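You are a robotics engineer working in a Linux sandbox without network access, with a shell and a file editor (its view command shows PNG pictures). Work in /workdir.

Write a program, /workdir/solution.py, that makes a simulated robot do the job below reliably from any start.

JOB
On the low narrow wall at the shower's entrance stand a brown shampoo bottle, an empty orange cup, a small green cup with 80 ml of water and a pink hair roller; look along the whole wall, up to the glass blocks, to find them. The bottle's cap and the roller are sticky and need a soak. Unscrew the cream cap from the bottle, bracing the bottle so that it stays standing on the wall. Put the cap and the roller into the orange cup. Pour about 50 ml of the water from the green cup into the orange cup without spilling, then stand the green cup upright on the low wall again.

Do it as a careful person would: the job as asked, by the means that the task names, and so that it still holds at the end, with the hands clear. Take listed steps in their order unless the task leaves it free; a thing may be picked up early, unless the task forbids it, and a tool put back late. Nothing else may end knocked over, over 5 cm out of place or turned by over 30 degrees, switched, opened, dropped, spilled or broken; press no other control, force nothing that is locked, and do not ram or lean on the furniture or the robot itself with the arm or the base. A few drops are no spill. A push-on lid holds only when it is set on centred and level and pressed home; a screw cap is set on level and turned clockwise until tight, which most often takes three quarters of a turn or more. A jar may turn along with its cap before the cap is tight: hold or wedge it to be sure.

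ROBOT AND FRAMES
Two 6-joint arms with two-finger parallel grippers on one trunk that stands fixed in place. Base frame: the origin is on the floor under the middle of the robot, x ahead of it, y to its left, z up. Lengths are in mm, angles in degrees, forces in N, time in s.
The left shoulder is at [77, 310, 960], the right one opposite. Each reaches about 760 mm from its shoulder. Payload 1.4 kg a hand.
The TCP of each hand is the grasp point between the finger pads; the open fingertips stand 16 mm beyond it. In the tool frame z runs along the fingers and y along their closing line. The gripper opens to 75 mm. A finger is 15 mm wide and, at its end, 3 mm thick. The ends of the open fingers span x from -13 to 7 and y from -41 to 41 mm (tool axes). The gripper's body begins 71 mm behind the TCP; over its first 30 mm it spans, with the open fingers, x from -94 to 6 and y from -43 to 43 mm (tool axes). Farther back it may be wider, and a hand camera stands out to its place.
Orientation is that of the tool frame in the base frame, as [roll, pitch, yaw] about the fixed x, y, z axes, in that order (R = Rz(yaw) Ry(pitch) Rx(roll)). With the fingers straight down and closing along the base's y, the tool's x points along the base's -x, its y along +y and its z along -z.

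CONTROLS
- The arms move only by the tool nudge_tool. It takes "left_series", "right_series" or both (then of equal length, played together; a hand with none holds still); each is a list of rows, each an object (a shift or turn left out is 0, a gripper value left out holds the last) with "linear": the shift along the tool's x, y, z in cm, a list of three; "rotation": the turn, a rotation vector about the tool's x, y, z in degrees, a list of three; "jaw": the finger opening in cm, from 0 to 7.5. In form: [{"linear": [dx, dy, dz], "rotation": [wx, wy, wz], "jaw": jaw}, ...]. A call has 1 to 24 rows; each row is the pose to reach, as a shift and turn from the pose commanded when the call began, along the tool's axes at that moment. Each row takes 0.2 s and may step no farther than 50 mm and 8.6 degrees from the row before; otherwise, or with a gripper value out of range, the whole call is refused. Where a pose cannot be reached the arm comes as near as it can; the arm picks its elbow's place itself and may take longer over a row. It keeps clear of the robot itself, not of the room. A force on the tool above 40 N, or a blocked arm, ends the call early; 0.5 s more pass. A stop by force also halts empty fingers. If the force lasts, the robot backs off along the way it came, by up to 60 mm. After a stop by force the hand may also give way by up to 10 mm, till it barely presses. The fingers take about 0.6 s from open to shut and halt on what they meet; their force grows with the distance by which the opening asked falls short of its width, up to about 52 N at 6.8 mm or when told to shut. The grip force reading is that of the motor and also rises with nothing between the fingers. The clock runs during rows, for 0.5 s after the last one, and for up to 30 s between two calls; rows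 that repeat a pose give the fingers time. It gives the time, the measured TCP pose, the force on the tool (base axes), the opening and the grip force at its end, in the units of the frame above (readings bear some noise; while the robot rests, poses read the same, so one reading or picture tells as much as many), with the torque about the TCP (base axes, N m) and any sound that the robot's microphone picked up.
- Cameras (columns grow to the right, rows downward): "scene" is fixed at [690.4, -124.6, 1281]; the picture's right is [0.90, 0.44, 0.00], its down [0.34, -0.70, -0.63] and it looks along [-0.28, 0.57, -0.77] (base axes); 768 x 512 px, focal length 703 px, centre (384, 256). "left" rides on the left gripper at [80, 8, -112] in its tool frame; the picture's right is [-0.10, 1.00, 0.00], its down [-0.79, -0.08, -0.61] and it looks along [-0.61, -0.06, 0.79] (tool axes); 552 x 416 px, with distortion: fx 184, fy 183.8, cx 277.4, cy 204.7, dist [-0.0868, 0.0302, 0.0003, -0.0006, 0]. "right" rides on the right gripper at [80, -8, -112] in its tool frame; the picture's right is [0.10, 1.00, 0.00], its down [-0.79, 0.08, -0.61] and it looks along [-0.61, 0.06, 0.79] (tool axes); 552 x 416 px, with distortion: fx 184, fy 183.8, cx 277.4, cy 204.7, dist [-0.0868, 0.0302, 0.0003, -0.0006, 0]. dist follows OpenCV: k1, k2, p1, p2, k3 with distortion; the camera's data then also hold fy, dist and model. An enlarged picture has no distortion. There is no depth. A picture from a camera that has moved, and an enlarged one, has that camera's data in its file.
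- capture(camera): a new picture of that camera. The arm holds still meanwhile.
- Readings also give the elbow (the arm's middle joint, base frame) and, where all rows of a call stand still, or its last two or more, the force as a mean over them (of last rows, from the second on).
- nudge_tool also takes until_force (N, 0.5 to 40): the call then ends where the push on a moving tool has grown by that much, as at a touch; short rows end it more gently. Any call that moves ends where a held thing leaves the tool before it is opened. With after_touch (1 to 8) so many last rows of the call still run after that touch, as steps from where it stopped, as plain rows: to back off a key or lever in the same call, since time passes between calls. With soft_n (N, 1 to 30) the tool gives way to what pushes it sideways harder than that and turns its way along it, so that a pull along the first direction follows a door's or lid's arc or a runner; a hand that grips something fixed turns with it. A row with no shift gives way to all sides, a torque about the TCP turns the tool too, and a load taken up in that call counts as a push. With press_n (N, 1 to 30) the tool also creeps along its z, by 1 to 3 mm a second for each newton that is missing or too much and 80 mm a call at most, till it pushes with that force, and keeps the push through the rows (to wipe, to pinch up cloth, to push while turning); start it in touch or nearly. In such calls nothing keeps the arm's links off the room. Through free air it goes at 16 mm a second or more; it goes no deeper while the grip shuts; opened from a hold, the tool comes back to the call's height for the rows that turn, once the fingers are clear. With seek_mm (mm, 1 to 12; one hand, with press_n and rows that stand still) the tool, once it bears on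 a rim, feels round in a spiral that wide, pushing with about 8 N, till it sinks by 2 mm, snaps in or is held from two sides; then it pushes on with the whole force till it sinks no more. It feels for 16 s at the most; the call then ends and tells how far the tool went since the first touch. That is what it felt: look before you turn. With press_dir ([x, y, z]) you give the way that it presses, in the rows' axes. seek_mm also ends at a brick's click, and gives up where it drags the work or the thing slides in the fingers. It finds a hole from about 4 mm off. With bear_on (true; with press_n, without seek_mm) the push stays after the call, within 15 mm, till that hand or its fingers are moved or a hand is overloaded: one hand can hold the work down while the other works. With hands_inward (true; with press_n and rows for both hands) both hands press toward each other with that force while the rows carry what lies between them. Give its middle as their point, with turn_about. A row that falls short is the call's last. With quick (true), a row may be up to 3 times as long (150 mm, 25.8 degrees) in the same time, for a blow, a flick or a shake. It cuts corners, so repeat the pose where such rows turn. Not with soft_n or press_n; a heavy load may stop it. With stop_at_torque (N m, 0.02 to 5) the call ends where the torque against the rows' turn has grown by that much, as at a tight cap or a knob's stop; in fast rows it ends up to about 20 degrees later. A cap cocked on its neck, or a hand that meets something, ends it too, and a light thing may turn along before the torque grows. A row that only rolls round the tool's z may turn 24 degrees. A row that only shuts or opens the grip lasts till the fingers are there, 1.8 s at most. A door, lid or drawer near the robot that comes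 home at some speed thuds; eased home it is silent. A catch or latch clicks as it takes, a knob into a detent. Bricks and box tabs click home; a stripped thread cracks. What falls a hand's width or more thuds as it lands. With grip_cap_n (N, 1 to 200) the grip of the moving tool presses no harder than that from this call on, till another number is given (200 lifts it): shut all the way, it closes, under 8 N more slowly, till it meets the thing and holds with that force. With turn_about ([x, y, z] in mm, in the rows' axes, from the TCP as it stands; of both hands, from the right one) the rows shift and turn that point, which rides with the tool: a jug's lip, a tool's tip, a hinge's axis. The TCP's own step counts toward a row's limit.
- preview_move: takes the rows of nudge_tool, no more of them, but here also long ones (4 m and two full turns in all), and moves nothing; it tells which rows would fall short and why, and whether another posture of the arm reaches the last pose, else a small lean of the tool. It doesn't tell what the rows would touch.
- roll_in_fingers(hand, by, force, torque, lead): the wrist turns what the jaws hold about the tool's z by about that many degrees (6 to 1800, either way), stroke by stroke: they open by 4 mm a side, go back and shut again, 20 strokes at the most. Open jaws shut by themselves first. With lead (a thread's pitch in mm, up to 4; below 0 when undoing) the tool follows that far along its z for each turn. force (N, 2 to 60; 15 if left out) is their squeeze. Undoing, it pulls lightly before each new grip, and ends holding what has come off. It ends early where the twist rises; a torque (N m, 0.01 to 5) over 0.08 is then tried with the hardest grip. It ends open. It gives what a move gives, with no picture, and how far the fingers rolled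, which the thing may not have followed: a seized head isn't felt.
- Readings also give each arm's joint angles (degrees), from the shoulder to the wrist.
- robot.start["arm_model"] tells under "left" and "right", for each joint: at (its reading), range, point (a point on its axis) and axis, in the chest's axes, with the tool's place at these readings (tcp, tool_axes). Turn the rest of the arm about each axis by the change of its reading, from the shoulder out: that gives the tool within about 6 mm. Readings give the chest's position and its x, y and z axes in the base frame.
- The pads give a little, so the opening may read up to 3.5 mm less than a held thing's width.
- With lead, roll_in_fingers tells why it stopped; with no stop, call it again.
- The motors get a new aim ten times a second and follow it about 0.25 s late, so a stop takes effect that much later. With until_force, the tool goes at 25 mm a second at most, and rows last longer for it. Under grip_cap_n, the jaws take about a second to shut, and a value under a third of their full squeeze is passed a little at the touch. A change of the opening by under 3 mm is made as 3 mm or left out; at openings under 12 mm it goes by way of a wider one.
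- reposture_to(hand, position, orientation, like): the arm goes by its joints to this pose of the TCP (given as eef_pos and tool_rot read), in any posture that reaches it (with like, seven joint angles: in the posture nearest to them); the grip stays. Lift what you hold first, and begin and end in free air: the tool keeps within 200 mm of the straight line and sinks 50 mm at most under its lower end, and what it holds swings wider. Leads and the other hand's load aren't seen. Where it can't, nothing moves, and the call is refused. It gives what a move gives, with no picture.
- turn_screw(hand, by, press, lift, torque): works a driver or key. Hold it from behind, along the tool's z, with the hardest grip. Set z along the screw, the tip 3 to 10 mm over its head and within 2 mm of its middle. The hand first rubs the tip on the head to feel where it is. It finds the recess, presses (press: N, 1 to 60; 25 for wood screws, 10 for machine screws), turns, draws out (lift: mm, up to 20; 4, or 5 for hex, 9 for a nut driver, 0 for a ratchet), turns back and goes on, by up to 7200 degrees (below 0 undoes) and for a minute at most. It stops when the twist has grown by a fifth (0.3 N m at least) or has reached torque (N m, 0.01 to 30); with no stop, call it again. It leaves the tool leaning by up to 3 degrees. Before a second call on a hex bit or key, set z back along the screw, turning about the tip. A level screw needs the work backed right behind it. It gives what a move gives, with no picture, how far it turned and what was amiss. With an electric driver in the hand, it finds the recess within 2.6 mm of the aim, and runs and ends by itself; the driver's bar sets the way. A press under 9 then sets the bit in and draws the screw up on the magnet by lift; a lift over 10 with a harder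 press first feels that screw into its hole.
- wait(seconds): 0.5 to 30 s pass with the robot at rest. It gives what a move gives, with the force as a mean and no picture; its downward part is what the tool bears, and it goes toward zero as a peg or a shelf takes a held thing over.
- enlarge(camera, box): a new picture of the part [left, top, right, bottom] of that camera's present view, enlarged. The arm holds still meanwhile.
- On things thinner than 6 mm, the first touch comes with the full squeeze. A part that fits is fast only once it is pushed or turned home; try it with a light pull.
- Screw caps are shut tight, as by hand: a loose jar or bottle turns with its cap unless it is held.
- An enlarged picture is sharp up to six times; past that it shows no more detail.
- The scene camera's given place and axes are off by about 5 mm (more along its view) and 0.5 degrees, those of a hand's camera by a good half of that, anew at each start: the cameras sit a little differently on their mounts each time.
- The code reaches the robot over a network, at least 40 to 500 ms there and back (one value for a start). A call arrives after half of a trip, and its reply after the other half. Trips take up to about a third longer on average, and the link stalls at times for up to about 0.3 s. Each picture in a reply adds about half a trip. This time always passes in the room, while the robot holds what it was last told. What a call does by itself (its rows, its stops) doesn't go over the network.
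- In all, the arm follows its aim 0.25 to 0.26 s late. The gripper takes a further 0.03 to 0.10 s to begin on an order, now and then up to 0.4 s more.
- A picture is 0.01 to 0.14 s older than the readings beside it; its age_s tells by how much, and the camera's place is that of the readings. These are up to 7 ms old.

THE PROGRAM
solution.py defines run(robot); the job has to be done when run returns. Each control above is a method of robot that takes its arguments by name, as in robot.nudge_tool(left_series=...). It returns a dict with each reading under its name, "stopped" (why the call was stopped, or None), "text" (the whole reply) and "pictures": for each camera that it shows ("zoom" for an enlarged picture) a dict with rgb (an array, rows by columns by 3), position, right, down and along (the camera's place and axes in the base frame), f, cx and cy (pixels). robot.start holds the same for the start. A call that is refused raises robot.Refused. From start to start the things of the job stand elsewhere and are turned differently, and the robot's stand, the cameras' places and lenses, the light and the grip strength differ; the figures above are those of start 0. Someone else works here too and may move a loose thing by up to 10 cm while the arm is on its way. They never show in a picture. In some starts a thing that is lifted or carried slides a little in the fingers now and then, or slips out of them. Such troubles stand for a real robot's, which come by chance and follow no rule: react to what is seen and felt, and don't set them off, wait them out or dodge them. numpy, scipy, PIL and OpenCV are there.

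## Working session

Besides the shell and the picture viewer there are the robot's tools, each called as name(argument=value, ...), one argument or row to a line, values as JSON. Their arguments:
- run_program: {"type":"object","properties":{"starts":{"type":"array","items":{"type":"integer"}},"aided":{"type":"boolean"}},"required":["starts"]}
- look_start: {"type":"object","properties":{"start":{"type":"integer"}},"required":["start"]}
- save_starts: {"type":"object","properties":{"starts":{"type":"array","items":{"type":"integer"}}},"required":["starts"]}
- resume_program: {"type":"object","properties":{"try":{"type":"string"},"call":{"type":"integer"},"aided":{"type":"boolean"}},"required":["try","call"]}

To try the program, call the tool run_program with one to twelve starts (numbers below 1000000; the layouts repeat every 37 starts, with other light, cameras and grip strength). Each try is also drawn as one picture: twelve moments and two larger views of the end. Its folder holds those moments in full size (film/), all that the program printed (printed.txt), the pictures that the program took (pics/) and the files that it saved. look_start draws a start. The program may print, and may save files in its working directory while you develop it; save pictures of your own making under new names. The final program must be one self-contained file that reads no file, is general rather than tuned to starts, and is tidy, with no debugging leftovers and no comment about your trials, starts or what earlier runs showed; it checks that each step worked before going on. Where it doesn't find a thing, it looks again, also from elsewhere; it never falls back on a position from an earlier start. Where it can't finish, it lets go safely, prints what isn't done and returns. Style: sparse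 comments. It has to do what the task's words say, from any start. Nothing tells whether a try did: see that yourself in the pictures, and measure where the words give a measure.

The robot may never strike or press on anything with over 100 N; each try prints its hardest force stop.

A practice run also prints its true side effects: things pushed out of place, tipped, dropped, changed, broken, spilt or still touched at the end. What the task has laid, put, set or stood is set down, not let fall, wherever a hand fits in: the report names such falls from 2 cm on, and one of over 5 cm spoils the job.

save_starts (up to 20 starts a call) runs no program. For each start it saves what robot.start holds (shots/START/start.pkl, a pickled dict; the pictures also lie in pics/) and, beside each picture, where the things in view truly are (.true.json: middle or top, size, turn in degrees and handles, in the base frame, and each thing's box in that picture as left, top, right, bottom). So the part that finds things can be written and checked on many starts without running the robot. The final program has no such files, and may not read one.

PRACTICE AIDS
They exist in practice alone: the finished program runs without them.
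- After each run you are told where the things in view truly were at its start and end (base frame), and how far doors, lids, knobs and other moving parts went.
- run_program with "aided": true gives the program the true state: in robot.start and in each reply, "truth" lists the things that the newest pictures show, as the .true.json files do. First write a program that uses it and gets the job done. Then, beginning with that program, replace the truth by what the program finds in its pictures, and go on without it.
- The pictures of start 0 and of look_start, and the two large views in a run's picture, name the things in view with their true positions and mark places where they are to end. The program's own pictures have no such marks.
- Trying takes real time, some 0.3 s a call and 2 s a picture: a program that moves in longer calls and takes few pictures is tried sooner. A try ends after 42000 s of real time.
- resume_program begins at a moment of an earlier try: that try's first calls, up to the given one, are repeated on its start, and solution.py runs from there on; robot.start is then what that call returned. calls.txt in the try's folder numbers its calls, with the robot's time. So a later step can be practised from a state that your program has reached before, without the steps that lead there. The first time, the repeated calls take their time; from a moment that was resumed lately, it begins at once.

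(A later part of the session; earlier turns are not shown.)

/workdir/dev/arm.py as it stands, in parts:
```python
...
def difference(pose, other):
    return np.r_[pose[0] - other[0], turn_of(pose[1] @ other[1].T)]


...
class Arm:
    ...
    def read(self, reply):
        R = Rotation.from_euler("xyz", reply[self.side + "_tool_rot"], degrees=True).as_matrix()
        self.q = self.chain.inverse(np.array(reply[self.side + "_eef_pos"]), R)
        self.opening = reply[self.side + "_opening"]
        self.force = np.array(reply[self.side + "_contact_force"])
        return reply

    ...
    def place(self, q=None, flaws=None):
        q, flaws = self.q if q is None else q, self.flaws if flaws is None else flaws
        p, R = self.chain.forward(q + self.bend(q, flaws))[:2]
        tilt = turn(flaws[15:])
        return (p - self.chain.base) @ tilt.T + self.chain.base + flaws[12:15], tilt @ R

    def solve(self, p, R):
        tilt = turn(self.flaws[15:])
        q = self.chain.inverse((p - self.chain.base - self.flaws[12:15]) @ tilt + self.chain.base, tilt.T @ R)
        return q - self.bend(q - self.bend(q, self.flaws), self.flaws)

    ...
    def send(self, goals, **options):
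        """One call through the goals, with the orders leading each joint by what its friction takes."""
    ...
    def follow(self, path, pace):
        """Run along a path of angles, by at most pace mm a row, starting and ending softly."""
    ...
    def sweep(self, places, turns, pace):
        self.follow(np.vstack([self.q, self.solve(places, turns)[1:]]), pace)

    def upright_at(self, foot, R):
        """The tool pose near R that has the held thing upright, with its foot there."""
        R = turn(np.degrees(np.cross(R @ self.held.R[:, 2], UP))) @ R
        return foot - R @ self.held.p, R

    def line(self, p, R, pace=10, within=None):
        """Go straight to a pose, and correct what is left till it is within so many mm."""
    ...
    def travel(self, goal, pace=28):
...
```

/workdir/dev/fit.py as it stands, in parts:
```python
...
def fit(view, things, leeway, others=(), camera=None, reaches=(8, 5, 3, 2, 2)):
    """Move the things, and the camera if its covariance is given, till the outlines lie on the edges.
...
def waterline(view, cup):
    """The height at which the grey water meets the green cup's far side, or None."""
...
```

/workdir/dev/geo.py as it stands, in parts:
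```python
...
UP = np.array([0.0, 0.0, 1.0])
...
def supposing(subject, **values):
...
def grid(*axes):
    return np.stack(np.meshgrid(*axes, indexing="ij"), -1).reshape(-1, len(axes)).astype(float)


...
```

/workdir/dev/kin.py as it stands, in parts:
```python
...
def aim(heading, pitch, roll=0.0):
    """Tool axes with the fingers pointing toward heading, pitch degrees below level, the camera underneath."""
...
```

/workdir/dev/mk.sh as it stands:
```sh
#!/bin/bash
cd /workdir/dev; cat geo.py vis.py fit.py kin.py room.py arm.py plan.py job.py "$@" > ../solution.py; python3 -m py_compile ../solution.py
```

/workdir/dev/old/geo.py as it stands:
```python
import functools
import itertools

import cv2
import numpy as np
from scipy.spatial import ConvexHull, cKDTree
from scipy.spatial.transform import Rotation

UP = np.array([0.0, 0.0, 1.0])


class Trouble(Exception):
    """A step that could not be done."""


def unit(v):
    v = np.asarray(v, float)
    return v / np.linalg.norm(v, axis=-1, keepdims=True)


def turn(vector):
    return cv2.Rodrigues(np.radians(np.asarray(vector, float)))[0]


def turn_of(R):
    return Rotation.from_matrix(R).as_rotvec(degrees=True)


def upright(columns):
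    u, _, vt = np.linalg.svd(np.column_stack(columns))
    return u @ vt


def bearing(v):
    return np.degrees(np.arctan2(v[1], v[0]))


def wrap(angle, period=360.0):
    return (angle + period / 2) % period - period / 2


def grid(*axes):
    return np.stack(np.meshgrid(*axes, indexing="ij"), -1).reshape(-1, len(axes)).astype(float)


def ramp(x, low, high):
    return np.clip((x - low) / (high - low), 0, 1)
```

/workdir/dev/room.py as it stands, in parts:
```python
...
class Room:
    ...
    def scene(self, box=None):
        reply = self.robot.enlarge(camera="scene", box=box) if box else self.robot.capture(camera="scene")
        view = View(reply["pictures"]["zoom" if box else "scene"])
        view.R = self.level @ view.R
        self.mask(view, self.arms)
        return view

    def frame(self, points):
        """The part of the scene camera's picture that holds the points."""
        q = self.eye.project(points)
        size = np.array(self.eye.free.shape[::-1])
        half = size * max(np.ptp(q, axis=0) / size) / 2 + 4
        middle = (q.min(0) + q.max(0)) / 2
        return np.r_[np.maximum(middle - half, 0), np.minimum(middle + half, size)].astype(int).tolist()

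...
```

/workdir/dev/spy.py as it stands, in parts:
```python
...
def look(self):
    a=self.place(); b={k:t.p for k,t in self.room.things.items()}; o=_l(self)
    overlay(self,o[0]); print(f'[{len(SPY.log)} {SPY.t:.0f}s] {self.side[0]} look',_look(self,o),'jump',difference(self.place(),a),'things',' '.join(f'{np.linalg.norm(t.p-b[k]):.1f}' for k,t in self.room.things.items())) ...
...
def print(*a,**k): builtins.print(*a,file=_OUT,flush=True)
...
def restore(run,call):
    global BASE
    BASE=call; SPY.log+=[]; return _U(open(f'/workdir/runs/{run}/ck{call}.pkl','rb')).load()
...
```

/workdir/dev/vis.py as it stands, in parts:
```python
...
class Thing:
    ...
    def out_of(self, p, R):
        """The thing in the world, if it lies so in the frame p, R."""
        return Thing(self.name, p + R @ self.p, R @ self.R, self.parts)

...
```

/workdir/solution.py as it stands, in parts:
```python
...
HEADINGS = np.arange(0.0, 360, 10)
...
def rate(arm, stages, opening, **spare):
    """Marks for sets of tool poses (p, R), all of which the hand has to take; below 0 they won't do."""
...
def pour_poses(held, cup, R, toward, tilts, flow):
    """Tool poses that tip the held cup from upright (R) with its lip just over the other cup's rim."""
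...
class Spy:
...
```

View /tmp/p.png

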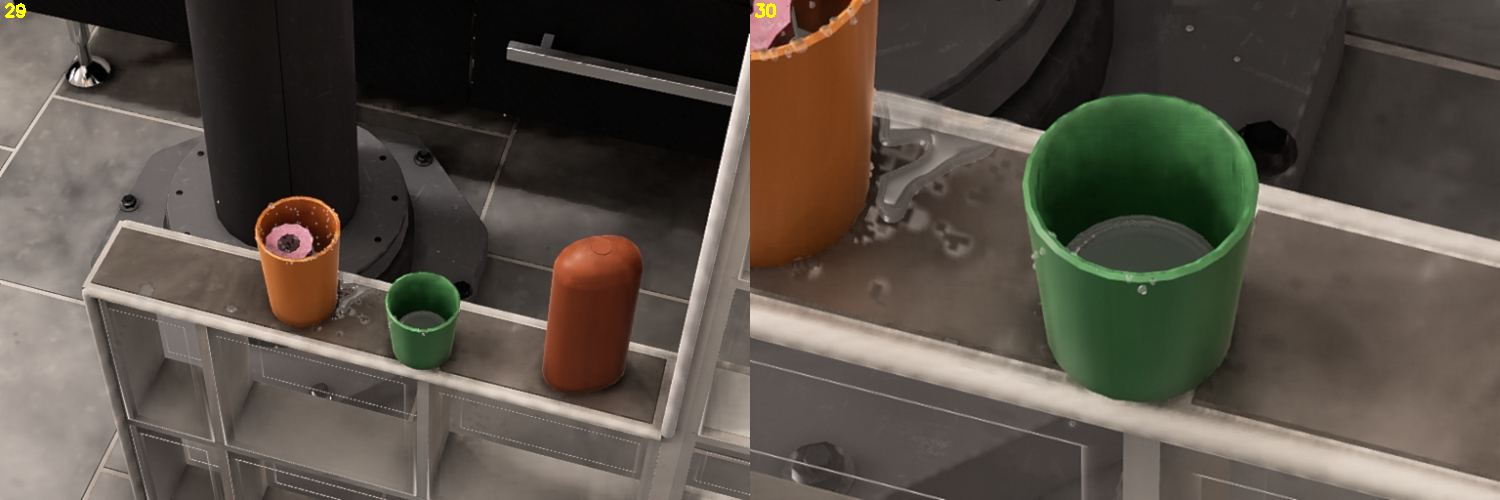

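```bash
cd /workdir/dev; cat > e10.py <<'E'
@spied
def run(robot):
    job=restore('015_start16',335); arm=job.right; room=job.room; cup=room.things['orange']
    flow=33; place=arm.held.out_of(*arm.place()).p; place[2]=440; R0=arm.place()[1]
    exec(open('/workdir/dev/exp.txt').read(),P:={})
    heading,way,inset,shift=P['heading'],P['way'],P['inset'],np.array(P.get('shift',[0,0,0]))
    def poses(tilts):
        R = arm.upright_at(place, aim(heading, 90))[1]; held=arm.held; toward=aim(heading + way, 0)[:, 2]; tilts=np.array(tilts,float)
        lip = held.p + 60 * held.R[:, 2] + 29.9 * toward @ R
        ins = np.interp(tilts, (0, flow - 6,45,70), (-8, *inset))
        slope = np.radians(tilts + 5)
        rise = np.maximum((ins * np.cos(slope) + P.get('gap',5)) / np.sin(slope), np.interp(tilts, (0, 60), (20, 4)))
        turns = Rotation.from_rotvec(tilts[:, None] * np.cross(UP, toward), degrees=True).as_matrix() @ R
        return shift+cup.p + (95 + np.minimum(rise, 68))[:, None] * UP + (ins - 34)[:, None] * toward - turns @ lip, turns
    tilt=lambda:np.degrees(np.arccos(arm.held.out_of(*arm.place()).R[2,2]))
    arm.travel(arm.solve(*poses([0]))[0], pace=12)
    arm.look()
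    arm.sweep(*poses(np.linspace(0,P['first'],12)),pace=10)
    arm.look(); arm.line(*[x[0] for x in poses([P['first']])],within=1)
    for T in P['calls']:
        arm.send(arm.solve(*poses(T)))
        builtins.print(T[-1],round(tilt(),1),difference(arm.place(),[x[0] for x in poses(T[-1:])]),robot.t,robot.T('green'))
    arm.sweep(*poses(np.linspace(T[-1],0,12)),pace=10)
    room.scene(room.frame(cup.p+grid((-80,80),(-80,80),(0,100))))
    arm.travel(arm.solve(*arm.upright_at(place + 20 * UP, aim(130,90))), pace=12); robot.wait(seconds=2)
    g=arm.held.out_of(*arm.place())
    with supposing(room,arms=[]): view=room.scene(room.frame(g.p+grid((-36,36),(-36,36),(0,62))))
    m,_=fit(view,[g],[[10,10,0,1,1,0]],reaches=(8,5,3,2,1,1)); l=waterline(view,g); builtins.print('level',l,'left',l and 1.71*(l-3.3),m)
    tilts=np.linspace(0,88,20); R=Rotation.from_rotvec(tilts[:, None] * np.cross(UP, aim(310+180,0)[:,2]), degrees=True).as_matrix()@aim(310,90); Q=arm.solve(np.tile([520,-250,720],(20,1)),R)
    arm.travel(Q[0],pace=12); arm.follow(Q,40); robot.wait(seconds=6)
E
cat > exp.txt <<'E'
heading,way,inset=70,180,(17,24,28)
first=27
calls=[[33,40,47,54,61,66],[72,76,77,71,64,57,50,43,36,29,27]]
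E
./mk.sh spy.py e10.py
```

```text
(no output)
```

resume_program(
  try="015_start16",
  call=335,
  aided=true,
)

```text
start 16: the program ran to its end; ended at 568 s after 14 calls; force stops 0; side effects: dosing cup tipped; dosing cup is still touched; picture: runs/029_start16/film.png
truly, at the start (base frame, mm): shampoo bottle middle [544.0, 48.0, 521.0], turned -102.0 degrees; shampoo bottle cap middle [544.0, 48.0, 615.0], turned -102.0 degrees; rinsing cup middle [361.0, -131.0, 488.0], turned 38.0 degrees; heated roller middle [318.0, -198.0, 470.0], turned -44.0 degrees; dosing cup middle [482.0, -31.0, 470.0], turned 39.0 degrees; shower ledge top [410.0, -84.0, 440.0], turned -45.0 degrees
truly, at the end (base frame, mm): shampoo bottle middle [533.0, 37.0, 521.0], turned -107.0 degrees; shampoo bottle cap middle [356.0, -124.0, 457.0], turned 1.0 degrees; rinsing cup middle [359.0, -132.0, 488.0], turned 44.0 degrees; heated roller middle [360.0, -140.0, 497.0], turned -36.0 degrees; dosing cup middle [337.0, -150.0, 599.0], turned -45.0 degrees; shower ledge top [410.0, -84.0, 440.0], turned -45.0 degrees
66 65.9 [ 1.3  0.  -0.2 -0.2 -0.2  0. ] 561.9 green[379, -90, 566] y-40 t65
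27 69.2 [ -3.9 -22.6  -2.1  39.6 -14.5  -0.2] 562.9 green[379, -92, 567] y-37 t68
n send
    reply = self.nudge(rows, **options)
  File "solution.py", line 883, in nudge
    reply = self.robot.nudge_tool(**{self.side + "_series": rows}, **options)
  File "solution.py", line 1647, in call
    o=getattr(s.r,name)(**kw); s.note(o)
           ~~~~~~~~~~~~^^
Refused: row 1 steps farther than a row can; nothing moved
```

```bash
cd /workdir/dev; grep '!!' ../runs/029_start16/trace.txt | cut -c1-250; cat > t_ck.py <<'E'
import sys,os
os.chdir('/tmp/replay'); __name__='solution'
exec(open('/workdir/solution.py').read()); print=builtins.print
class R0: start={}; Refused=Exception
SPY=Spy(R0)
E
cat > t1.py <<'E'
exec(open('t_ck.py').read())
job=restore('015_start16',335); arm=job.right; room=job.room; cup=room.things['orange']
tilts=np.linspace(0,79,7)
for way in 0,180:
    poses=[pour_poses(arm.held,cup,aim(h,90),aim(h+way,0)[:,2],tilts,33) for h in HEADINGS]
    marks=rate(arm,zip(*(np.swapaxes(part,0,1) for part in zip(*poses))),None,orange=10)
    print(way,[(int(h),round(m)) for h,m in zip(HEADINGS,marks) if m>0])
print(arm.solve(*pour_poses(arm.held,cup,aim(70,90),aim(250,0)[:,2],tilts,33)),arm.chain.low,arm.chain.high)
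E
python3 t1.py
```

```text
  !! 12 nudge_tool None ['right hand out of reach, approached as far as the arm can: row 2 (row 2: joint 4 at its end (1 is at the shoulder); short by 5.0 mm and 7.0 degrees)']
0 [(280, 5)]
180 [(90, 14), (100, 11), (320, 11), (330, 14)]
[[  40.1   85.8   68.9   25.3    0.1  -31.2]
 [  36.6   74.7   92.7    1.4    7.4  -34. ]
 [  32.    68.9  109.6  -20.1   16.1  -36.1]
 [  27.7   72.2  117.2  -41.1   25.6  -36.1]
 [  23.    78.9  120.7  -61.9   35.8  -34. ]
 [  18.    88.7  119.4  -82.7   46.1  -28.6]
 [  13.4  101.2  112.  -104.5   55.   -17.1]] [-110.   -88.    25.8  -88.   -88.  -118. ] [110. 118. 175.  88.  88. 118.]
```

```bash
cd /workdir/dev; cat > exp.txt <<'E'
heading,way,inset=90,180,(17,24,28)
first=27
calls=[[33,40,47,54,61,66],[72,76,77,71,64,57,50,43,36,29,27]]
E
```

```text
(no output)
```

resume_program(
  try="015_start16",
  call=335,
  aided=true,
)

```text
start 16: the program ran to its end; ended at 621 s after 25 calls; force stops 0; side effects: dosing cup tipped; spilled 17 ml or g; dosing cup is still touched; something was spilt; picture: runs/030_start16/film.png
truly, at the start (base frame, mm): shampoo bottle middle [544.0, 48.0, 521.0], turned -102.0 degrees; shampoo bottle cap middle [544.0, 48.0, 615.0], turned -102.0 degrees; rinsing cup middle [361.0, -131.0, 488.0], turned 38.0 degrees; heated roller middle [318.0, -198.0, 470.0], turned -44.0 degrees; dosing cup middle [482.0, -31.0, 470.0], turned 39.0 degrees; shower ledge top [410.0, -84.0, 440.0], turned -45.0 degrees
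truly, at the end (base frame, mm): shampoo bottle middle [533.0, 37.0, 521.0], turned -107.0 degrees; rinsing cup middle [359.0, -132.0, 488.0], turned 44.0 degrees; heated roller middle [360.0, -140.0, 497.0], turned -44.0 degrees; dosing cup middle [526.0, -249.0, 718.0], turned -143.0 degrees; shower ledge top [410.0, -84.0, 440.0], turned -45.0 degrees
66 65.7 [ 2.7 -0.1  0.8 -0.3 -0.4 -0.3] 558.6 green[363, -87, 566] y-21 t62
27 28.1 [-0.5  0.1 -0.4  1.1  0.4  0. ] 561.4 green[360, -75, 558] y-37 t24
level 13.852457354530443 left 18.044702076247056 [Match(share=0.6, hits=66, total=110)]
```

```bash
cd /workdir/dev; ls -la; wc -l geo.py vis.py fit.py kin.py room.py arm.py plan.py job.py; cat mk.sh
```

```text
total 512
drwxr-xr-x 3 agent agent   4096 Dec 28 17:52 .
drwxr-xr-x 8 agent agent   4096 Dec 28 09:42 ..
-rw-r--r-- 1 agent agent  16137 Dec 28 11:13 arm.py
-rw-r--r-- 1 agent agent   2989 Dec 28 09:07 base.py
-rw-r--r-- 1 agent agent   1662 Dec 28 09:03 e1.py
-rw-r--r-- 1 agent agent   2237 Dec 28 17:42 e10.py
-rw-r--r-- 1 agent agent    942 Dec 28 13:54 e11.py
-rw-r--r-- 1 agent agent   1129 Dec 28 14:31 e12.py
-rw-r--r-- 1 agent agent   1741 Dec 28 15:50 e13.py
-rw-r--r-- 1 agent agent   1139 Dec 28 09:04 e2.py
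-rw-r--r-- 1 agent agent   1798 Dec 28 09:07 e3.py
-rw-r--r-- 1 agent agent   4055 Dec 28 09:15 e4.py
-rw-r--r-- 1 agent agent   2534 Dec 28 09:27 e5.py
-rw-r--r-- 1 agent agent   1356 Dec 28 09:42 e6.py
-rw-r--r-- 1 agent agent   1836 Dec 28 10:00 e7.py
-rw-r--r-- 1 agent agent    532 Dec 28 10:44 e8.py
-rw-r--r-- 1 agent agent   1700 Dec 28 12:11 e9.py
-rw-r--r-- 1 agent agent    108 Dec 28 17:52 exp.txt
-rw-r--r-- 1 agent agent   6952 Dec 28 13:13 fit.py
-rw-r--r-- 1 agent agent  94803 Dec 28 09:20 flex.pkl
-rw-r--r-- 1 agent agent   1569 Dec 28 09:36 geo.py
-rw-r--r-- 1 agent agent  14119 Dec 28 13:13 job.py
-rw-r--r-- 1 agent agent   7246 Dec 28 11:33 kin.py
-rwxr-xr-x 1 agent agent    151 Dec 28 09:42 mk.sh
-rw-r--r-- 1 agent agent    913 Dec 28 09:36 mock.py
drwxr-xr-x 2 agent agent   4096 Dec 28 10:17 old
-rw-r--r-- 1 agent agent    491 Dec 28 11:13 pic.py
-rw-r--r-- 1 agent agent  18206 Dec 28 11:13 plan.py
-rw-r--r-- 1 agent agent    742 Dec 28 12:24 replay.py
-rw-r--r-- 1 agent agent   4944 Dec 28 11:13 room.py
-rw-r--r-- 1 agent agent 101165 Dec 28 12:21 self3.pkl
-rw-r--r-- 1 agent agent   2606 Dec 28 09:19 shapefit.py
-rw-r--r-- 1 agent agent   1085 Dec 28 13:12 sheet.py
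-rw-r--r-- 1 agent agent   4153 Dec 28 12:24 spy.py
-rw-r--r-- 1 agent agent    524 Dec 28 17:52 t1.py
-rw-r--r-- 1 agent agent    654 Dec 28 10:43 t33.py
-rw-r--r-- 1 agent agent   1663 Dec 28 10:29 t_all.py
-rw-r--r-- 1 agent agent   1109 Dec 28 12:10 t_arms.py
-rw-r--r-- 1 agent agent    324 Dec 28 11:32 t_ax.py
-rw-r--r-- 1 agent agent    359 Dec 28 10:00 t_br.py
-rw-r--r-- 1 agent agent    173 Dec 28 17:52 t_ck.py
-rw-r--r-- 1 agent agent   2179 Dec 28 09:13 t_dbg.py
-rw-r--r-- 1 agent agent    970 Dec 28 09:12 t_find.py
-rw-r--r-- 1 agent agent   2471 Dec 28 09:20 t_flex.py
-rw-r--r-- 1 agent agent   2201 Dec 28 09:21 t_flex2.py
-rw-r--r-- 1 agent agent   1306 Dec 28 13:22 t_fric.py
-rw-r--r-- 1 agent agent   1856 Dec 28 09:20 t_hand.py
-rw-r--r-- 1 agent agent    780 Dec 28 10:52 t_k.py
-rw-r--r-- 1 agent agent    972 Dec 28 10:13 t_lay.py
-rw-r--r-- 1 agent agent   1023 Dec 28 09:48 t_mock1.py
-rw-r--r-- 1 agent agent    449 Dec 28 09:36 t_reach.py
-rw-r--r-- 1 agent agent    841 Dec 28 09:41 t_reach2.py
-rw-r--r-- 1 agent agent    526 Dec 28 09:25 t_rect.py
-rw-r--r-- 1 agent agent   1378 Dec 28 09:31 t_self.py
-rw-r--r-- 1 agent agent   1064 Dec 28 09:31 t_self2.py
-rw-r--r-- 1 agent agent   1221 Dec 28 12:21 t_self3.py
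-rw-r--r-- 1 agent agent   1500 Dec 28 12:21 t_self4.py
-rw-r--r-- 1 agent agent    984 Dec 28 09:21 t_tip.py
-rw-r--r-- 1 agent agent   1951 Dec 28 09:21 t_tip2.py
-rw-r--r-- 1 agent agent   1564 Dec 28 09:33 t_wall.py
-rw-r--r-- 1 agent agent   1816 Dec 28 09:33 t_wall2.py
-rw-r--r-- 1 agent agent   1053 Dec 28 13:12 t_water.py
-rw-r--r-- 1 agent agent    661 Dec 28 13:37 t_water2.py
-rw-r--r-- 1 agent agent   2735 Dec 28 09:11 v0.py
-rw-r--r-- 1 agent agent  10846 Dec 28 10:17 vis.py
   70 geo.py
  218 vis.py
  146 fit.py
  134 kin.py
  107 room.py
  328 arm.py
  339 plan.py
  291 job.py
 1633 total
#!/bin/bash
cd /workdir/dev; cat geo.py vis.py fit.py kin.py room.py arm.py plan.py job.py "$@" > ../solution.py; python3 -m py_compile ../solution.py
```

```bash
cd /workdir/dev; cat geo.py vis.py fit.py
```

```text
import collections
import contextlib
import functools
import itertools

import cv2
import numpy as np
from scipy.spatial import ConvexHull, cKDTree
from scipy.spatial.transform import Rotation

UP = np.array([0.0, 0.0, 1.0])


class Trouble(Exception):
    """A step that could not be done."""


@contextlib.contextmanager
def supposing(subject, **values):
    before = {name: getattr(subject, name) for name in values}
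    vars(subject).update(values)
    try:
        yield
    finally:
        vars(subject).update(before)


def unit(v):
    v = np.asarray(v, float)
    return v / np.linalg.norm(v, axis=-1, keepdims=True)


def turn(vector):
    return cv2.Rodrigues(np.radians(np.asarray(vector, float)))[0]


def turn_of(R):
    return Rotation.from_matrix(R).as_rotvec(degrees=True)


def upright(columns):
    u, _, vt = np.linalg.svd(np.column_stack(columns))
    return u @ vt


def bearing(v):
    return np.degrees(np.arctan2(v[1], v[0]))


def wrap(angle, period=360.0):
    return (angle + period / 2) % period - period / 2


def grid(*axes):
    return np.stack(np.meshgrid(*axes, indexing="ij"), -1).reshape(-1, len(axes)).astype(float)


def ramp(x, low, high):
    return np.clip((x - low) / (high - low), 0, 1)




def corner(*excess):
    """Signed distance to a solid from the distances to its faces."""
    return np.sqrt(sum(np.maximum(e, 0) ** 2 for e in excess)) + np.minimum(functools.reduce(np.maximum, excess), 0)


def box_distance(X, low, high):
    return corner(*(np.maximum(low[i] - X[..., i], X[..., i] - high[i]) for i in range(3)))
def lathe(*rings, power=2.0):
    """Corner points of a convex solid; a ring is (height, radius) or (height, half length, half width)."""
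    t = np.linspace(0, 2 * np.pi, 32, endpoint=False)
    c, s = (np.sign(w) * np.abs(w) ** (2 / power) for w in (np.cos(t), np.sin(t)))
    return np.vstack([np.c_[r[1] * c, r[-1] * s, np.full(32, float(r[0]))] for r in rings])


SHAPES = {
    "orange": [("orange", lathe((0, 27.9), (95, 34)))],
    "green": [("green", lathe((0, 24.5), (60, 29.9)))],
    "roller": [("pink", lathe((0, 19.2), (2, 19.2))), ("pink", lathe((2, 17.5), (58, 17.5))),
               ("pink", lathe((58, 19.2), (60, 19.2)))],
    "bottle": [("brown", lathe((0, 32.2, 19), (4, 34, 20.7), (139.5, 34, 20.7), (150, 30.6, 18.5),
                               (158, 23.6, 14), (162, 14, 9), power=2.3)),
               ("cream", lathe((164.6, 15.5), (183.4, 15.5), (185.4, 14)))],
    "cap": [("cream", lathe((0, 15.5), (18.8, 15.5), (20.8, 14)))],
}

# Colour, narrowest and widest radius, height.
SIZES = {"orange": ("orange", 27.9, 34, 95), "green": ("green", 24.5, 29.9, 60), "roller": ("pink", 17.5, 19.2, 60),
         "bottle": ("brown", 20.7, 34, 158), "cap": ("cream", 15.5, 15.5, 20.8)}

# Hue, hue tolerance, saturation ramp, and a channel mix that drops at the outline.
COLOURS = {
    "orange": (28, 11, (0.3, 0.5), (1, 0, -1)),
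    "brown": (13, 8, (0.3, 0.5), (1, -0.6, -0.4)),
    "green": (130, 25, (0.18, 0.32), (-0.6, 1, -0.4)),
    "pink": (322, 30, (0.05, 0.11), (0.55, -1, 0.45)),
    "cream": (52, 30, (0.005, 0.025), (0.3, 0.5, 0)),
    "dark": (0, 180, (-2, -1), (-0.3, -0.5, -0.2)),
}


class Thing:
    def __init__(self, name, p, R=None, parts=None):
        self.name, self.parts = name, list(parts or SHAPES[name])
        self.p = np.array(p, float)
        self.R = np.eye(3) if R is None else R

    def solids(self):
        return [(colour, points @ self.R.T + self.p) for colour, points in self.parts]

    def copy(self):
        return Thing(self.name, self.p, self.R.copy(), self.parts)

    def out_of(self, p, R):
        """The thing in the world, if it lies so in the frame p, R."""
        return Thing(self.name, p + R @ self.p, R @ self.R, self.parts)

    def into(self, p, R):
        return Thing(self.name, (self.p - p) @ R, R.T @ self.R, self.parts)

    def moved(self, p, yaw=0.0):
        return Thing(self.name, p, turn(yaw * UP) @ self.R, self.parts)

    def distance(self, X):
        _, narrow, wide, height = SIZES[self.name]
        x, y, z = np.moveaxis((X - self.p) @ self.R, -1, 0)
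        out = np.hypot(x, y)
        if self.name == "bottle":
            size = (np.abs(x / wide) ** 2.3 + np.abs(y / narrow) ** 2.3 + 1e-9) ** (-1 / 2.3)
            side = out * (1 - size * np.interp(z, (140, 150, 158), (1, 0.9, 0.7)))
            return np.minimum(corner(side, z - height), corner(out - 15.5, z - 186))
        side = out - np.interp(z, (0, height), (narrow, wide))
        return corner(np.abs(side + 1) - 1 if self.name == "orange" else side, z - height)


def sample(image, q, border=cv2.BORDER_CONSTANT):
    flat = np.nan_to_num(np.clip(q.reshape(-1, 2), -9e3, 9e3)).astype(np.float32)
    count = len(flat)
    flat = np.vstack([flat, np.zeros((-count % 1024, 2), np.float32)]).reshape(-1, 1024, 2)
    out = cv2.remap(image, flat, None, cv2.INTER_LINEAR, borderMode=border)
    return out.reshape(-1, *image.shape[2:])[:count].reshape(q.shape[:-1] + image.shape[2:])


class View:
    """A picture without distortion and the pose of its camera."""

    def __init__(self, picture):
        self.raw = np.ascontiguousarray(picture["rgb"])
        self.f = picture["f"]
        self.centre = np.array([picture["cx"], picture["cy"]]) - 0.5
        self.p = np.array(picture["position"], float)
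        self.R = upright([picture["right"], picture["down"], picture["along"]])
        rgb = self.raw.astype(np.float32)
        grey = rgb.mean(2)
        plain = (grey > 40) & (grey < 235) & (np.ptp(rgb, axis=2) < 0.22 * grey)
        cast = np.median(rgb[plain] / grey[plain, None], axis=0) if plain.sum() > 500 else 1
        cast = 1 + (cast - 1) * ramp(rgb.max(2, keepdims=True), 255, 200)
        self.rgb = cv2.GaussianBlur((rgb / cast).astype(np.float32), (0, 0), 0.7)
        self.hsv = cv2.cvtColor(self.rgb, cv2.COLOR_RGB2HSV)
        self.free = np.zeros(grey.shape, np.float32)
        self.free[2:-2, 2:-2] = 1
        self.near = np.full(grey.shape, 1e4, np.float32)
        self.maps = {}

    def project(self, X):
        d = (X - self.p) @ self.R
        return d[..., :2] / np.maximum(d[..., 2:], 1) * self.f + self.centre

    def rays(self, q):
        return np.c_[(q - self.centre) / self.f, np.ones(len(q))]

    def likeness(self, colour):
        if colour not in self.maps:
            hue, tolerance, saturation, _ = COLOURS[colour]
            h, s, v = cv2.split(self.hsv)
            like = ramp(np.abs(wrap(h - hue)), tolerance + 7, tolerance) * ramp(s, *saturation)
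            if colour == "cream":
                like *= ramp(s, 0.36, 0.26) * ramp(v, 60, 100)
            else:
                like *= ramp(v, 130, 40) if colour == "dark" else ramp(s * v, 6, 14)
            self.maps[colour] = like.astype(np.float32)
        return self.maps[colour]

    def hull(self, points):
        """Corners of a solid's outline, or None if it is not ahead of the camera."""
        points = points[(points - self.p) @ self.R[:, 2] > 8]
        if len(points) < 4:
            return None
        return points[cv2.convexHull(self.project(points).astype(np.float32), returnPoints=False)[:, 0]]

    def paint(self, image, points, value, margin=0):
        corners = self.hull(points)
        if corners is not None:
            polygon = np.clip(self.project(corners), -9e3, 9e3).round().astype(np.int32)
            cv2.fillConvexPoly(image, polygon, value)
            if margin:
                cv2.polylines(image, [polygon], True, value, 2 * margin)

    def cover(self, centres, radii):
        """Note balls that hide what lies behind them."""
        depth = (centres - self.p) @ self.R[:, 2]
        spots = np.clip(self.project(centres), -9e3, 9e3).round().astype(int)
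        for i in np.argsort(-depth):
            if depth[i] > radii[i]:
                cv2.circle(self.near, spots[i].tolist(), int(radii[i] * self.f / depth[i]), float(depth[i]), -1)

    def shows(self, X):
        q = self.project(X)
        return (sample(self.free, q) > 0.99) & (sample(self.near, q) > (X - self.p) @ self.R[:, 2])

    def outline(self, thing, others):
        """Per part: colour, the points of its outline that nothing hides, and their normals in the picture."""
        shown = self.free.copy()
        distance = lambda t: np.linalg.norm((t.p - self.p)[:2])
        for other in others:
            if other.name != thing.name and distance(other) < distance(thing):
                for _, points in other.solids():
                    self.paint(shown, points, 0, 2)
        solids = thing.solids()
        found = []
        for i, (colour, points) in enumerate(solids):
            corners = self.hull(points)
            if corners is None or ((points - self.p) @ self.R[:, 2]).min() < 20:
                continue
            corners = np.vstack([corners, corners[:1]])
            steps = np.diff(self.project(corners), axis=0)
            run = np.r_[0, np.cumsum(np.hypot(*steps.T) + 1e-6)]
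            at = np.linspace(0, run[-1], int(np.clip(run[-1] / 3, 16, 110)), endpoint=False)
            k = np.searchsorted(run, at, "right") - 1
            X = corners[k] + (corners[k + 1] - corners[k]) * ((at - run[k]) / np.diff(run)[k])[:, None]
            normals = unit(steps[k] + 1e-9) @ np.array([[0, -1], [1, 0]])
            seen = shown.copy()
            for j, (other_colour, other_points) in enumerate(solids):
                if j != i and colour != "cream":
                    self.paint(seen, other_points, 0, 2 if other_colour == "cream" else 0)
            keep = (sample(seen, self.project(X) + normals) > 0.99) & self.shows(X)
            if keep.any():
                found.append((colour, X[keep], normals[keep]))
        return found

    def edges(self, colour, X, normals, reach):
        """How far along each normal the colour ends, and where such an end was found."""
        t = np.arange(-reach - 6, reach + 6.1, 0.5)
        q = self.project(X)[:, None] + normals[:, None] * t[:, None]
        like = sample(self.likeness(colour), q)
        key = sample(self.rgb, q) @ np.array(COLOURS[colour][3], np.float32)
        clear = sample(self.free, q)[:, 12:-12] > 0.99
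        window = lambda a, shift: a[:, 12 + shift:len(t) - 12 + shift]
        inside = (window(like, -3) + window(like, -5) + window(like, -7)) / 3
        outside = np.minimum(window(like, 6), window(like, 9))
        drop = window(key, -1) - window(key, 1)
        if colour == "cream":
            drop = np.abs(drop)
        score = drop * inside * (1 - outside * (0.7 if colour in ("cream", "dark") else 1))
        t = t[12:-12]
        k = np.clip((score * clear / (1 + (t / reach) ** 2)).argmax(1), 1, len(t) - 2)
        i = np.arange(len(X))
        for _ in range(2):
            k = np.clip(k + np.argmax([drop[i, k - 1], drop[i, k], drop[i, k + 1]], 0) - 1, 1, len(t) - 2)
        a, b, c = drop[i, k - 1], drop[i, k], drop[i, k + 1]
        offset = t[k] + 0.25 * np.clip((a - c) / np.minimum(a - 2 * b + c, -1e-6), -1, 1)
        return offset, (score[i, k] > 1.5) & clear[i, k] & (b >= np.maximum(a, c))

    def lines(self):
        return cv2.createLineSegmentDetector().detect(cv2.cvtColor(self.raw, cv2.COLOR_RGB2GRAY))[0]

    def align(self, room, scales):
        """Turn the camera till the straight edges in view run along the room's axes."""
        if self.lines is None:
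            return np.zeros((3, 3))
        a, b = self.lines[:, 0, :2].astype(float), self.lines[:, 0, 2:].astype(float)
        length = np.hypot(*(a - b).T)
        keep = (length > 14) & (sample(self.free, (a + b) / 2) > 0.5)
        a, b, noise = self.rays(a[keep]), self.rays(b[keep]), np.hypot(0.15, 12 / length[keep])
        normal, middle, i = unit(np.cross(a, b)), unit(a + b), np.arange(len(a))
        for scale in np.repeat(scales, 2):
            axes = self.R.T @ room
            sine = np.sqrt(np.maximum(1 - (middle @ axes) ** 2, 0.02))
            errors = np.degrees(normal @ axes / sine)
            k = np.abs(errors).argmin(1)
            J = np.cross(normal @ self.R.T, room.T[k]) / sine[i, k][:, None]
            w = 1 / noise ** 2 / (1 + (errors[i, k] / np.hypot(scale, noise)) ** 2) ** 2
            information = J.T @ (J * w[:, None])
            self.R = turn(-np.linalg.solve(information + np.eye(3), J.T @ (w * errors[i, k]))) @ self.R
        return information


Match = collections.namedtuple("Match", "share hits total")


def fit(view, things, leeway, others=(), camera=None, reaches=(8, 5, 3, 2, 2)):
    """Move the things, and the camera if its covariance is given, till the outlines lie on the edges.

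    leeway holds for each thing how far it may shift (mm) and turn (degrees).
    Returns for each thing how much of its outline matches, and the camera's remaining covariance.
    """
    size = 6 * len(things) + 6
    prior = np.diag(np.r_[np.full(6, 1e8), 1 / np.maximum(np.ravel(leeway), 1e-4) ** 2])
    if camera is not None:
        prior[:6, :6] = np.linalg.inv(camera)
    moved = np.zeros(size)
    for reach in reaches:
        H, g, matches = prior.copy(), -prior @ moved, []
        for i, thing in enumerate(things):
            hits = total = 0
            scale = view.f / np.linalg.norm(thing.p + 40 * UP - view.p)
            for colour, X, normals in view.outline(thing, [*things, *others]):
                offset, found = view.edges(colour, X, normals, max(reach, reach * scale))
                d = (X - view.p) @ view.R
                slope = np.c_[normals, -(normals * d[:, :2]).sum(1) / d[:, 2]] * view.f / d[:, 2:] @ view.R.T
                J = np.zeros((len(X), size))
                J[:, :6] = -np.c_[slope, np.radians(np.cross(X - view.p, slope))]
                J[:, 6 * i + 6:6 * i + 12] = np.c_[slope, np.radians(np.cross(X - thing.p, slope))]
                noise = 0.35 + 0.3 * scale
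                w = found / (1 + (offset / (noise * reach / 1.5)) ** 2) / noise ** 2 / 3
                H += J.T @ (J * w[:, None])
                g += J.T @ (w * offset)
                hits, total = hits + int(np.sum(found & (np.abs(offset) < 2 * noise))), total + len(X)
            matches.append(Match(hits / max(total, 1), hits, total))
        step = np.linalg.solve(H, g)
        moved += step
        for body, change in zip([view, *things], step.reshape(-1, 6)):
            body.p, body.R = body.p + change[:3], turn(change[3:]) @ body.R
    return matches, np.linalg.inv(H)[:6, :6]


def sound(match):
    return match.share > 0.55 and match.hits >= 18 or match.share > 0.36 and match.hits >= 26


def standing(thing, shift):
    return [shift, shift, 0, 0, 0, 3 * shift * (thing.name == "bottle")]


def resemblance(view, name, spots):
    """How much the picture looks like that thing standing at each of the spots."""
    colour, narrow, wide, height = SIZES[name]
    side = unit(np.cross(UP, spots - view.p))[:, None]
    rise = np.array([0.05, 0.25, 0.5, 0.85, 0.93])[:, None] * height * UP
    like = view.likeness(colour)
    seen = lambda across: sample(like, view.project(spots[:, None] + rise + across * side))
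    inside = sum(seen(k * narrow) for k in (-0.85, -0.4, 0.4, 0.85)) / 4
    if name == "bottle":
        inside[:, 1:3] = inside[:, [0, 3]]
    score = (inside - 0.4 * (seen(wide + 7) + seen(-wide - 7))).mean(1)
    if name == "bottle":
        score += 0.2 * sample(view.likeness("cream"), view.project(spots + 178 * UP)) * (inside.mean(1) > 0.1)
    return score


def find(view, model, spots, others=()):
    """The best match for a thing among the spots, or None."""
    score = resemblance(view, model.name, spots)
    best, best_share = None, 0.5
    for _ in range(4):
        k = score.argmax()
        if score[k] < 0.12 or best_share > 0.8:
            break
        score[np.linalg.norm(spots - spots[k], axis=1) < 25] = 0
        for yaw in range(-60, 91, 30) if model.name == "bottle" else [0]:
            thing = model.copy()
            thing.p, thing.R = spots[k].copy(), turn(yaw * UP) @ thing.R
            (match,), _ = fit(view, [thing], [standing(thing, 20)], others, reaches=(12, 8, 5, 3, 2, 2))
            if sound(match) and match.share > best_share:
                best, best_share = thing, match.share
    return best


def waterline(view, cup):
    """The height at which the grey water meets the green cup's far side, or None."""
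    heights = np.arange(3, 58, 0.25)
    away = aim(bearing(cup.p - view.p) + np.arange(-20, 21, 5), 0)[..., 2]
    X = cup.p + heights[:, None, None] * UP + (23.3 + 0.09 * heights)[:, None, None] * away
    saturation = np.median(sample(view.hsv[..., 1], view.project(X)), axis=1)
    rise = saturation[8:] - saturation[:-8]
    k = rise.argmax()
    if rise[k] < 0.15 or not view.shows(X[k:k + 9]).all():
        return None
    return np.interp((saturation[k] + saturation[k + 8]) / 2, np.sort(saturation[k:k + 9]), heights[k:k + 9])


def room_bearing(view):
    """The bearing of the room's walls; the view's camera is levelled by them."""
    given = view.R

    def support(guess):
        view.R = given
        return np.trace(view.align(turn(guess * UP), (2, 1, 0.5)))

    guess = max(range(0, 90, 5), key=support)
    view.R = given
    view.align(turn(guess * UP), (2, 1, 0.6, 0.4, 0.3))
    swing = turn_of(view.R @ given.T)[2]
    view.R = turn(-swing * UP) @ view.R
    return guess - swing


def find_wall(view, R, near, span, step):
    """Score and middle of the wall's top, two dark tiles in a white frame, with its long side along R's x."""
    u, v = (np.arange(-a - b, a + b + 0.1, step) for a, b in zip(span, (260, 42)))
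    X = (near + grid(u, v, [0]) @ R.T).reshape(len(u), len(v), 3)
    shade = np.log(sample(view.rgb, view.project(X)).min(-1) + 10)
    seen, k = view.shows(X), round(2 / step)
    index = lambda mm, half: round((mm + half) / step)
    score = 0
    for axis, edges in ((0, ((-249, -1), (53, 1), (59, -1), (235, 1))), (1, ((-33, -1), (33, 1)))):
        rise = np.clip(np.roll(shade, -k, axis) - np.roll(shade, k, axis), -1, 1)
        rise = np.tanh(4 * rise) * np.roll(seen, -k, axis) * np.roll(seen, k, axis)
        template = np.zeros((index(260, 260) + 1, index(42, 42) + 1), np.float32)
        for at, sign in edges:
            if axis == 0:
                template[index(at, 260), index(-28, 42):index(28, 42)] = 2 * sign
            else:
                template[index(-245, 260):index(230, 260), index(at, 42)] = sign
        score = score + cv2.matchTemplate(rise.astype(np.float32), template, cv2.TM_CCORR) * step / 1400
    score = cv2.GaussianBlur(score, (0, 0), 1 / step)
    i, j = np.unravel_index(score.argmax(), score.shape)
    return score[i, j], near + R @ [i * step - span[0], j * step - span[1], 0]


def post_contrast(view, R, middle):
    """How plainly the white edges of the glass wall rise from the end of the wall that R's x points to."""
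    contrast = 0
    for v in (-38, 38):
        foot = middle + R @ [247, v, 0]
        across = np.arange(-14, 15)[:, None, None] * unit(np.cross(UP, foot - view.p))
        X = foot + across + np.arange(20, 300, 5)[:, None] * UP
        shade = np.log(sample(view.rgb, view.project(X)).min(-1) + 10)
        rise = (np.tanh(3 * (shade[4:] - shade[:-4])) * view.shows(X)[4:] * view.shows(X)[:-4]).mean(1)
        contrast += np.ptp(rise) / 4
    return contrast
```

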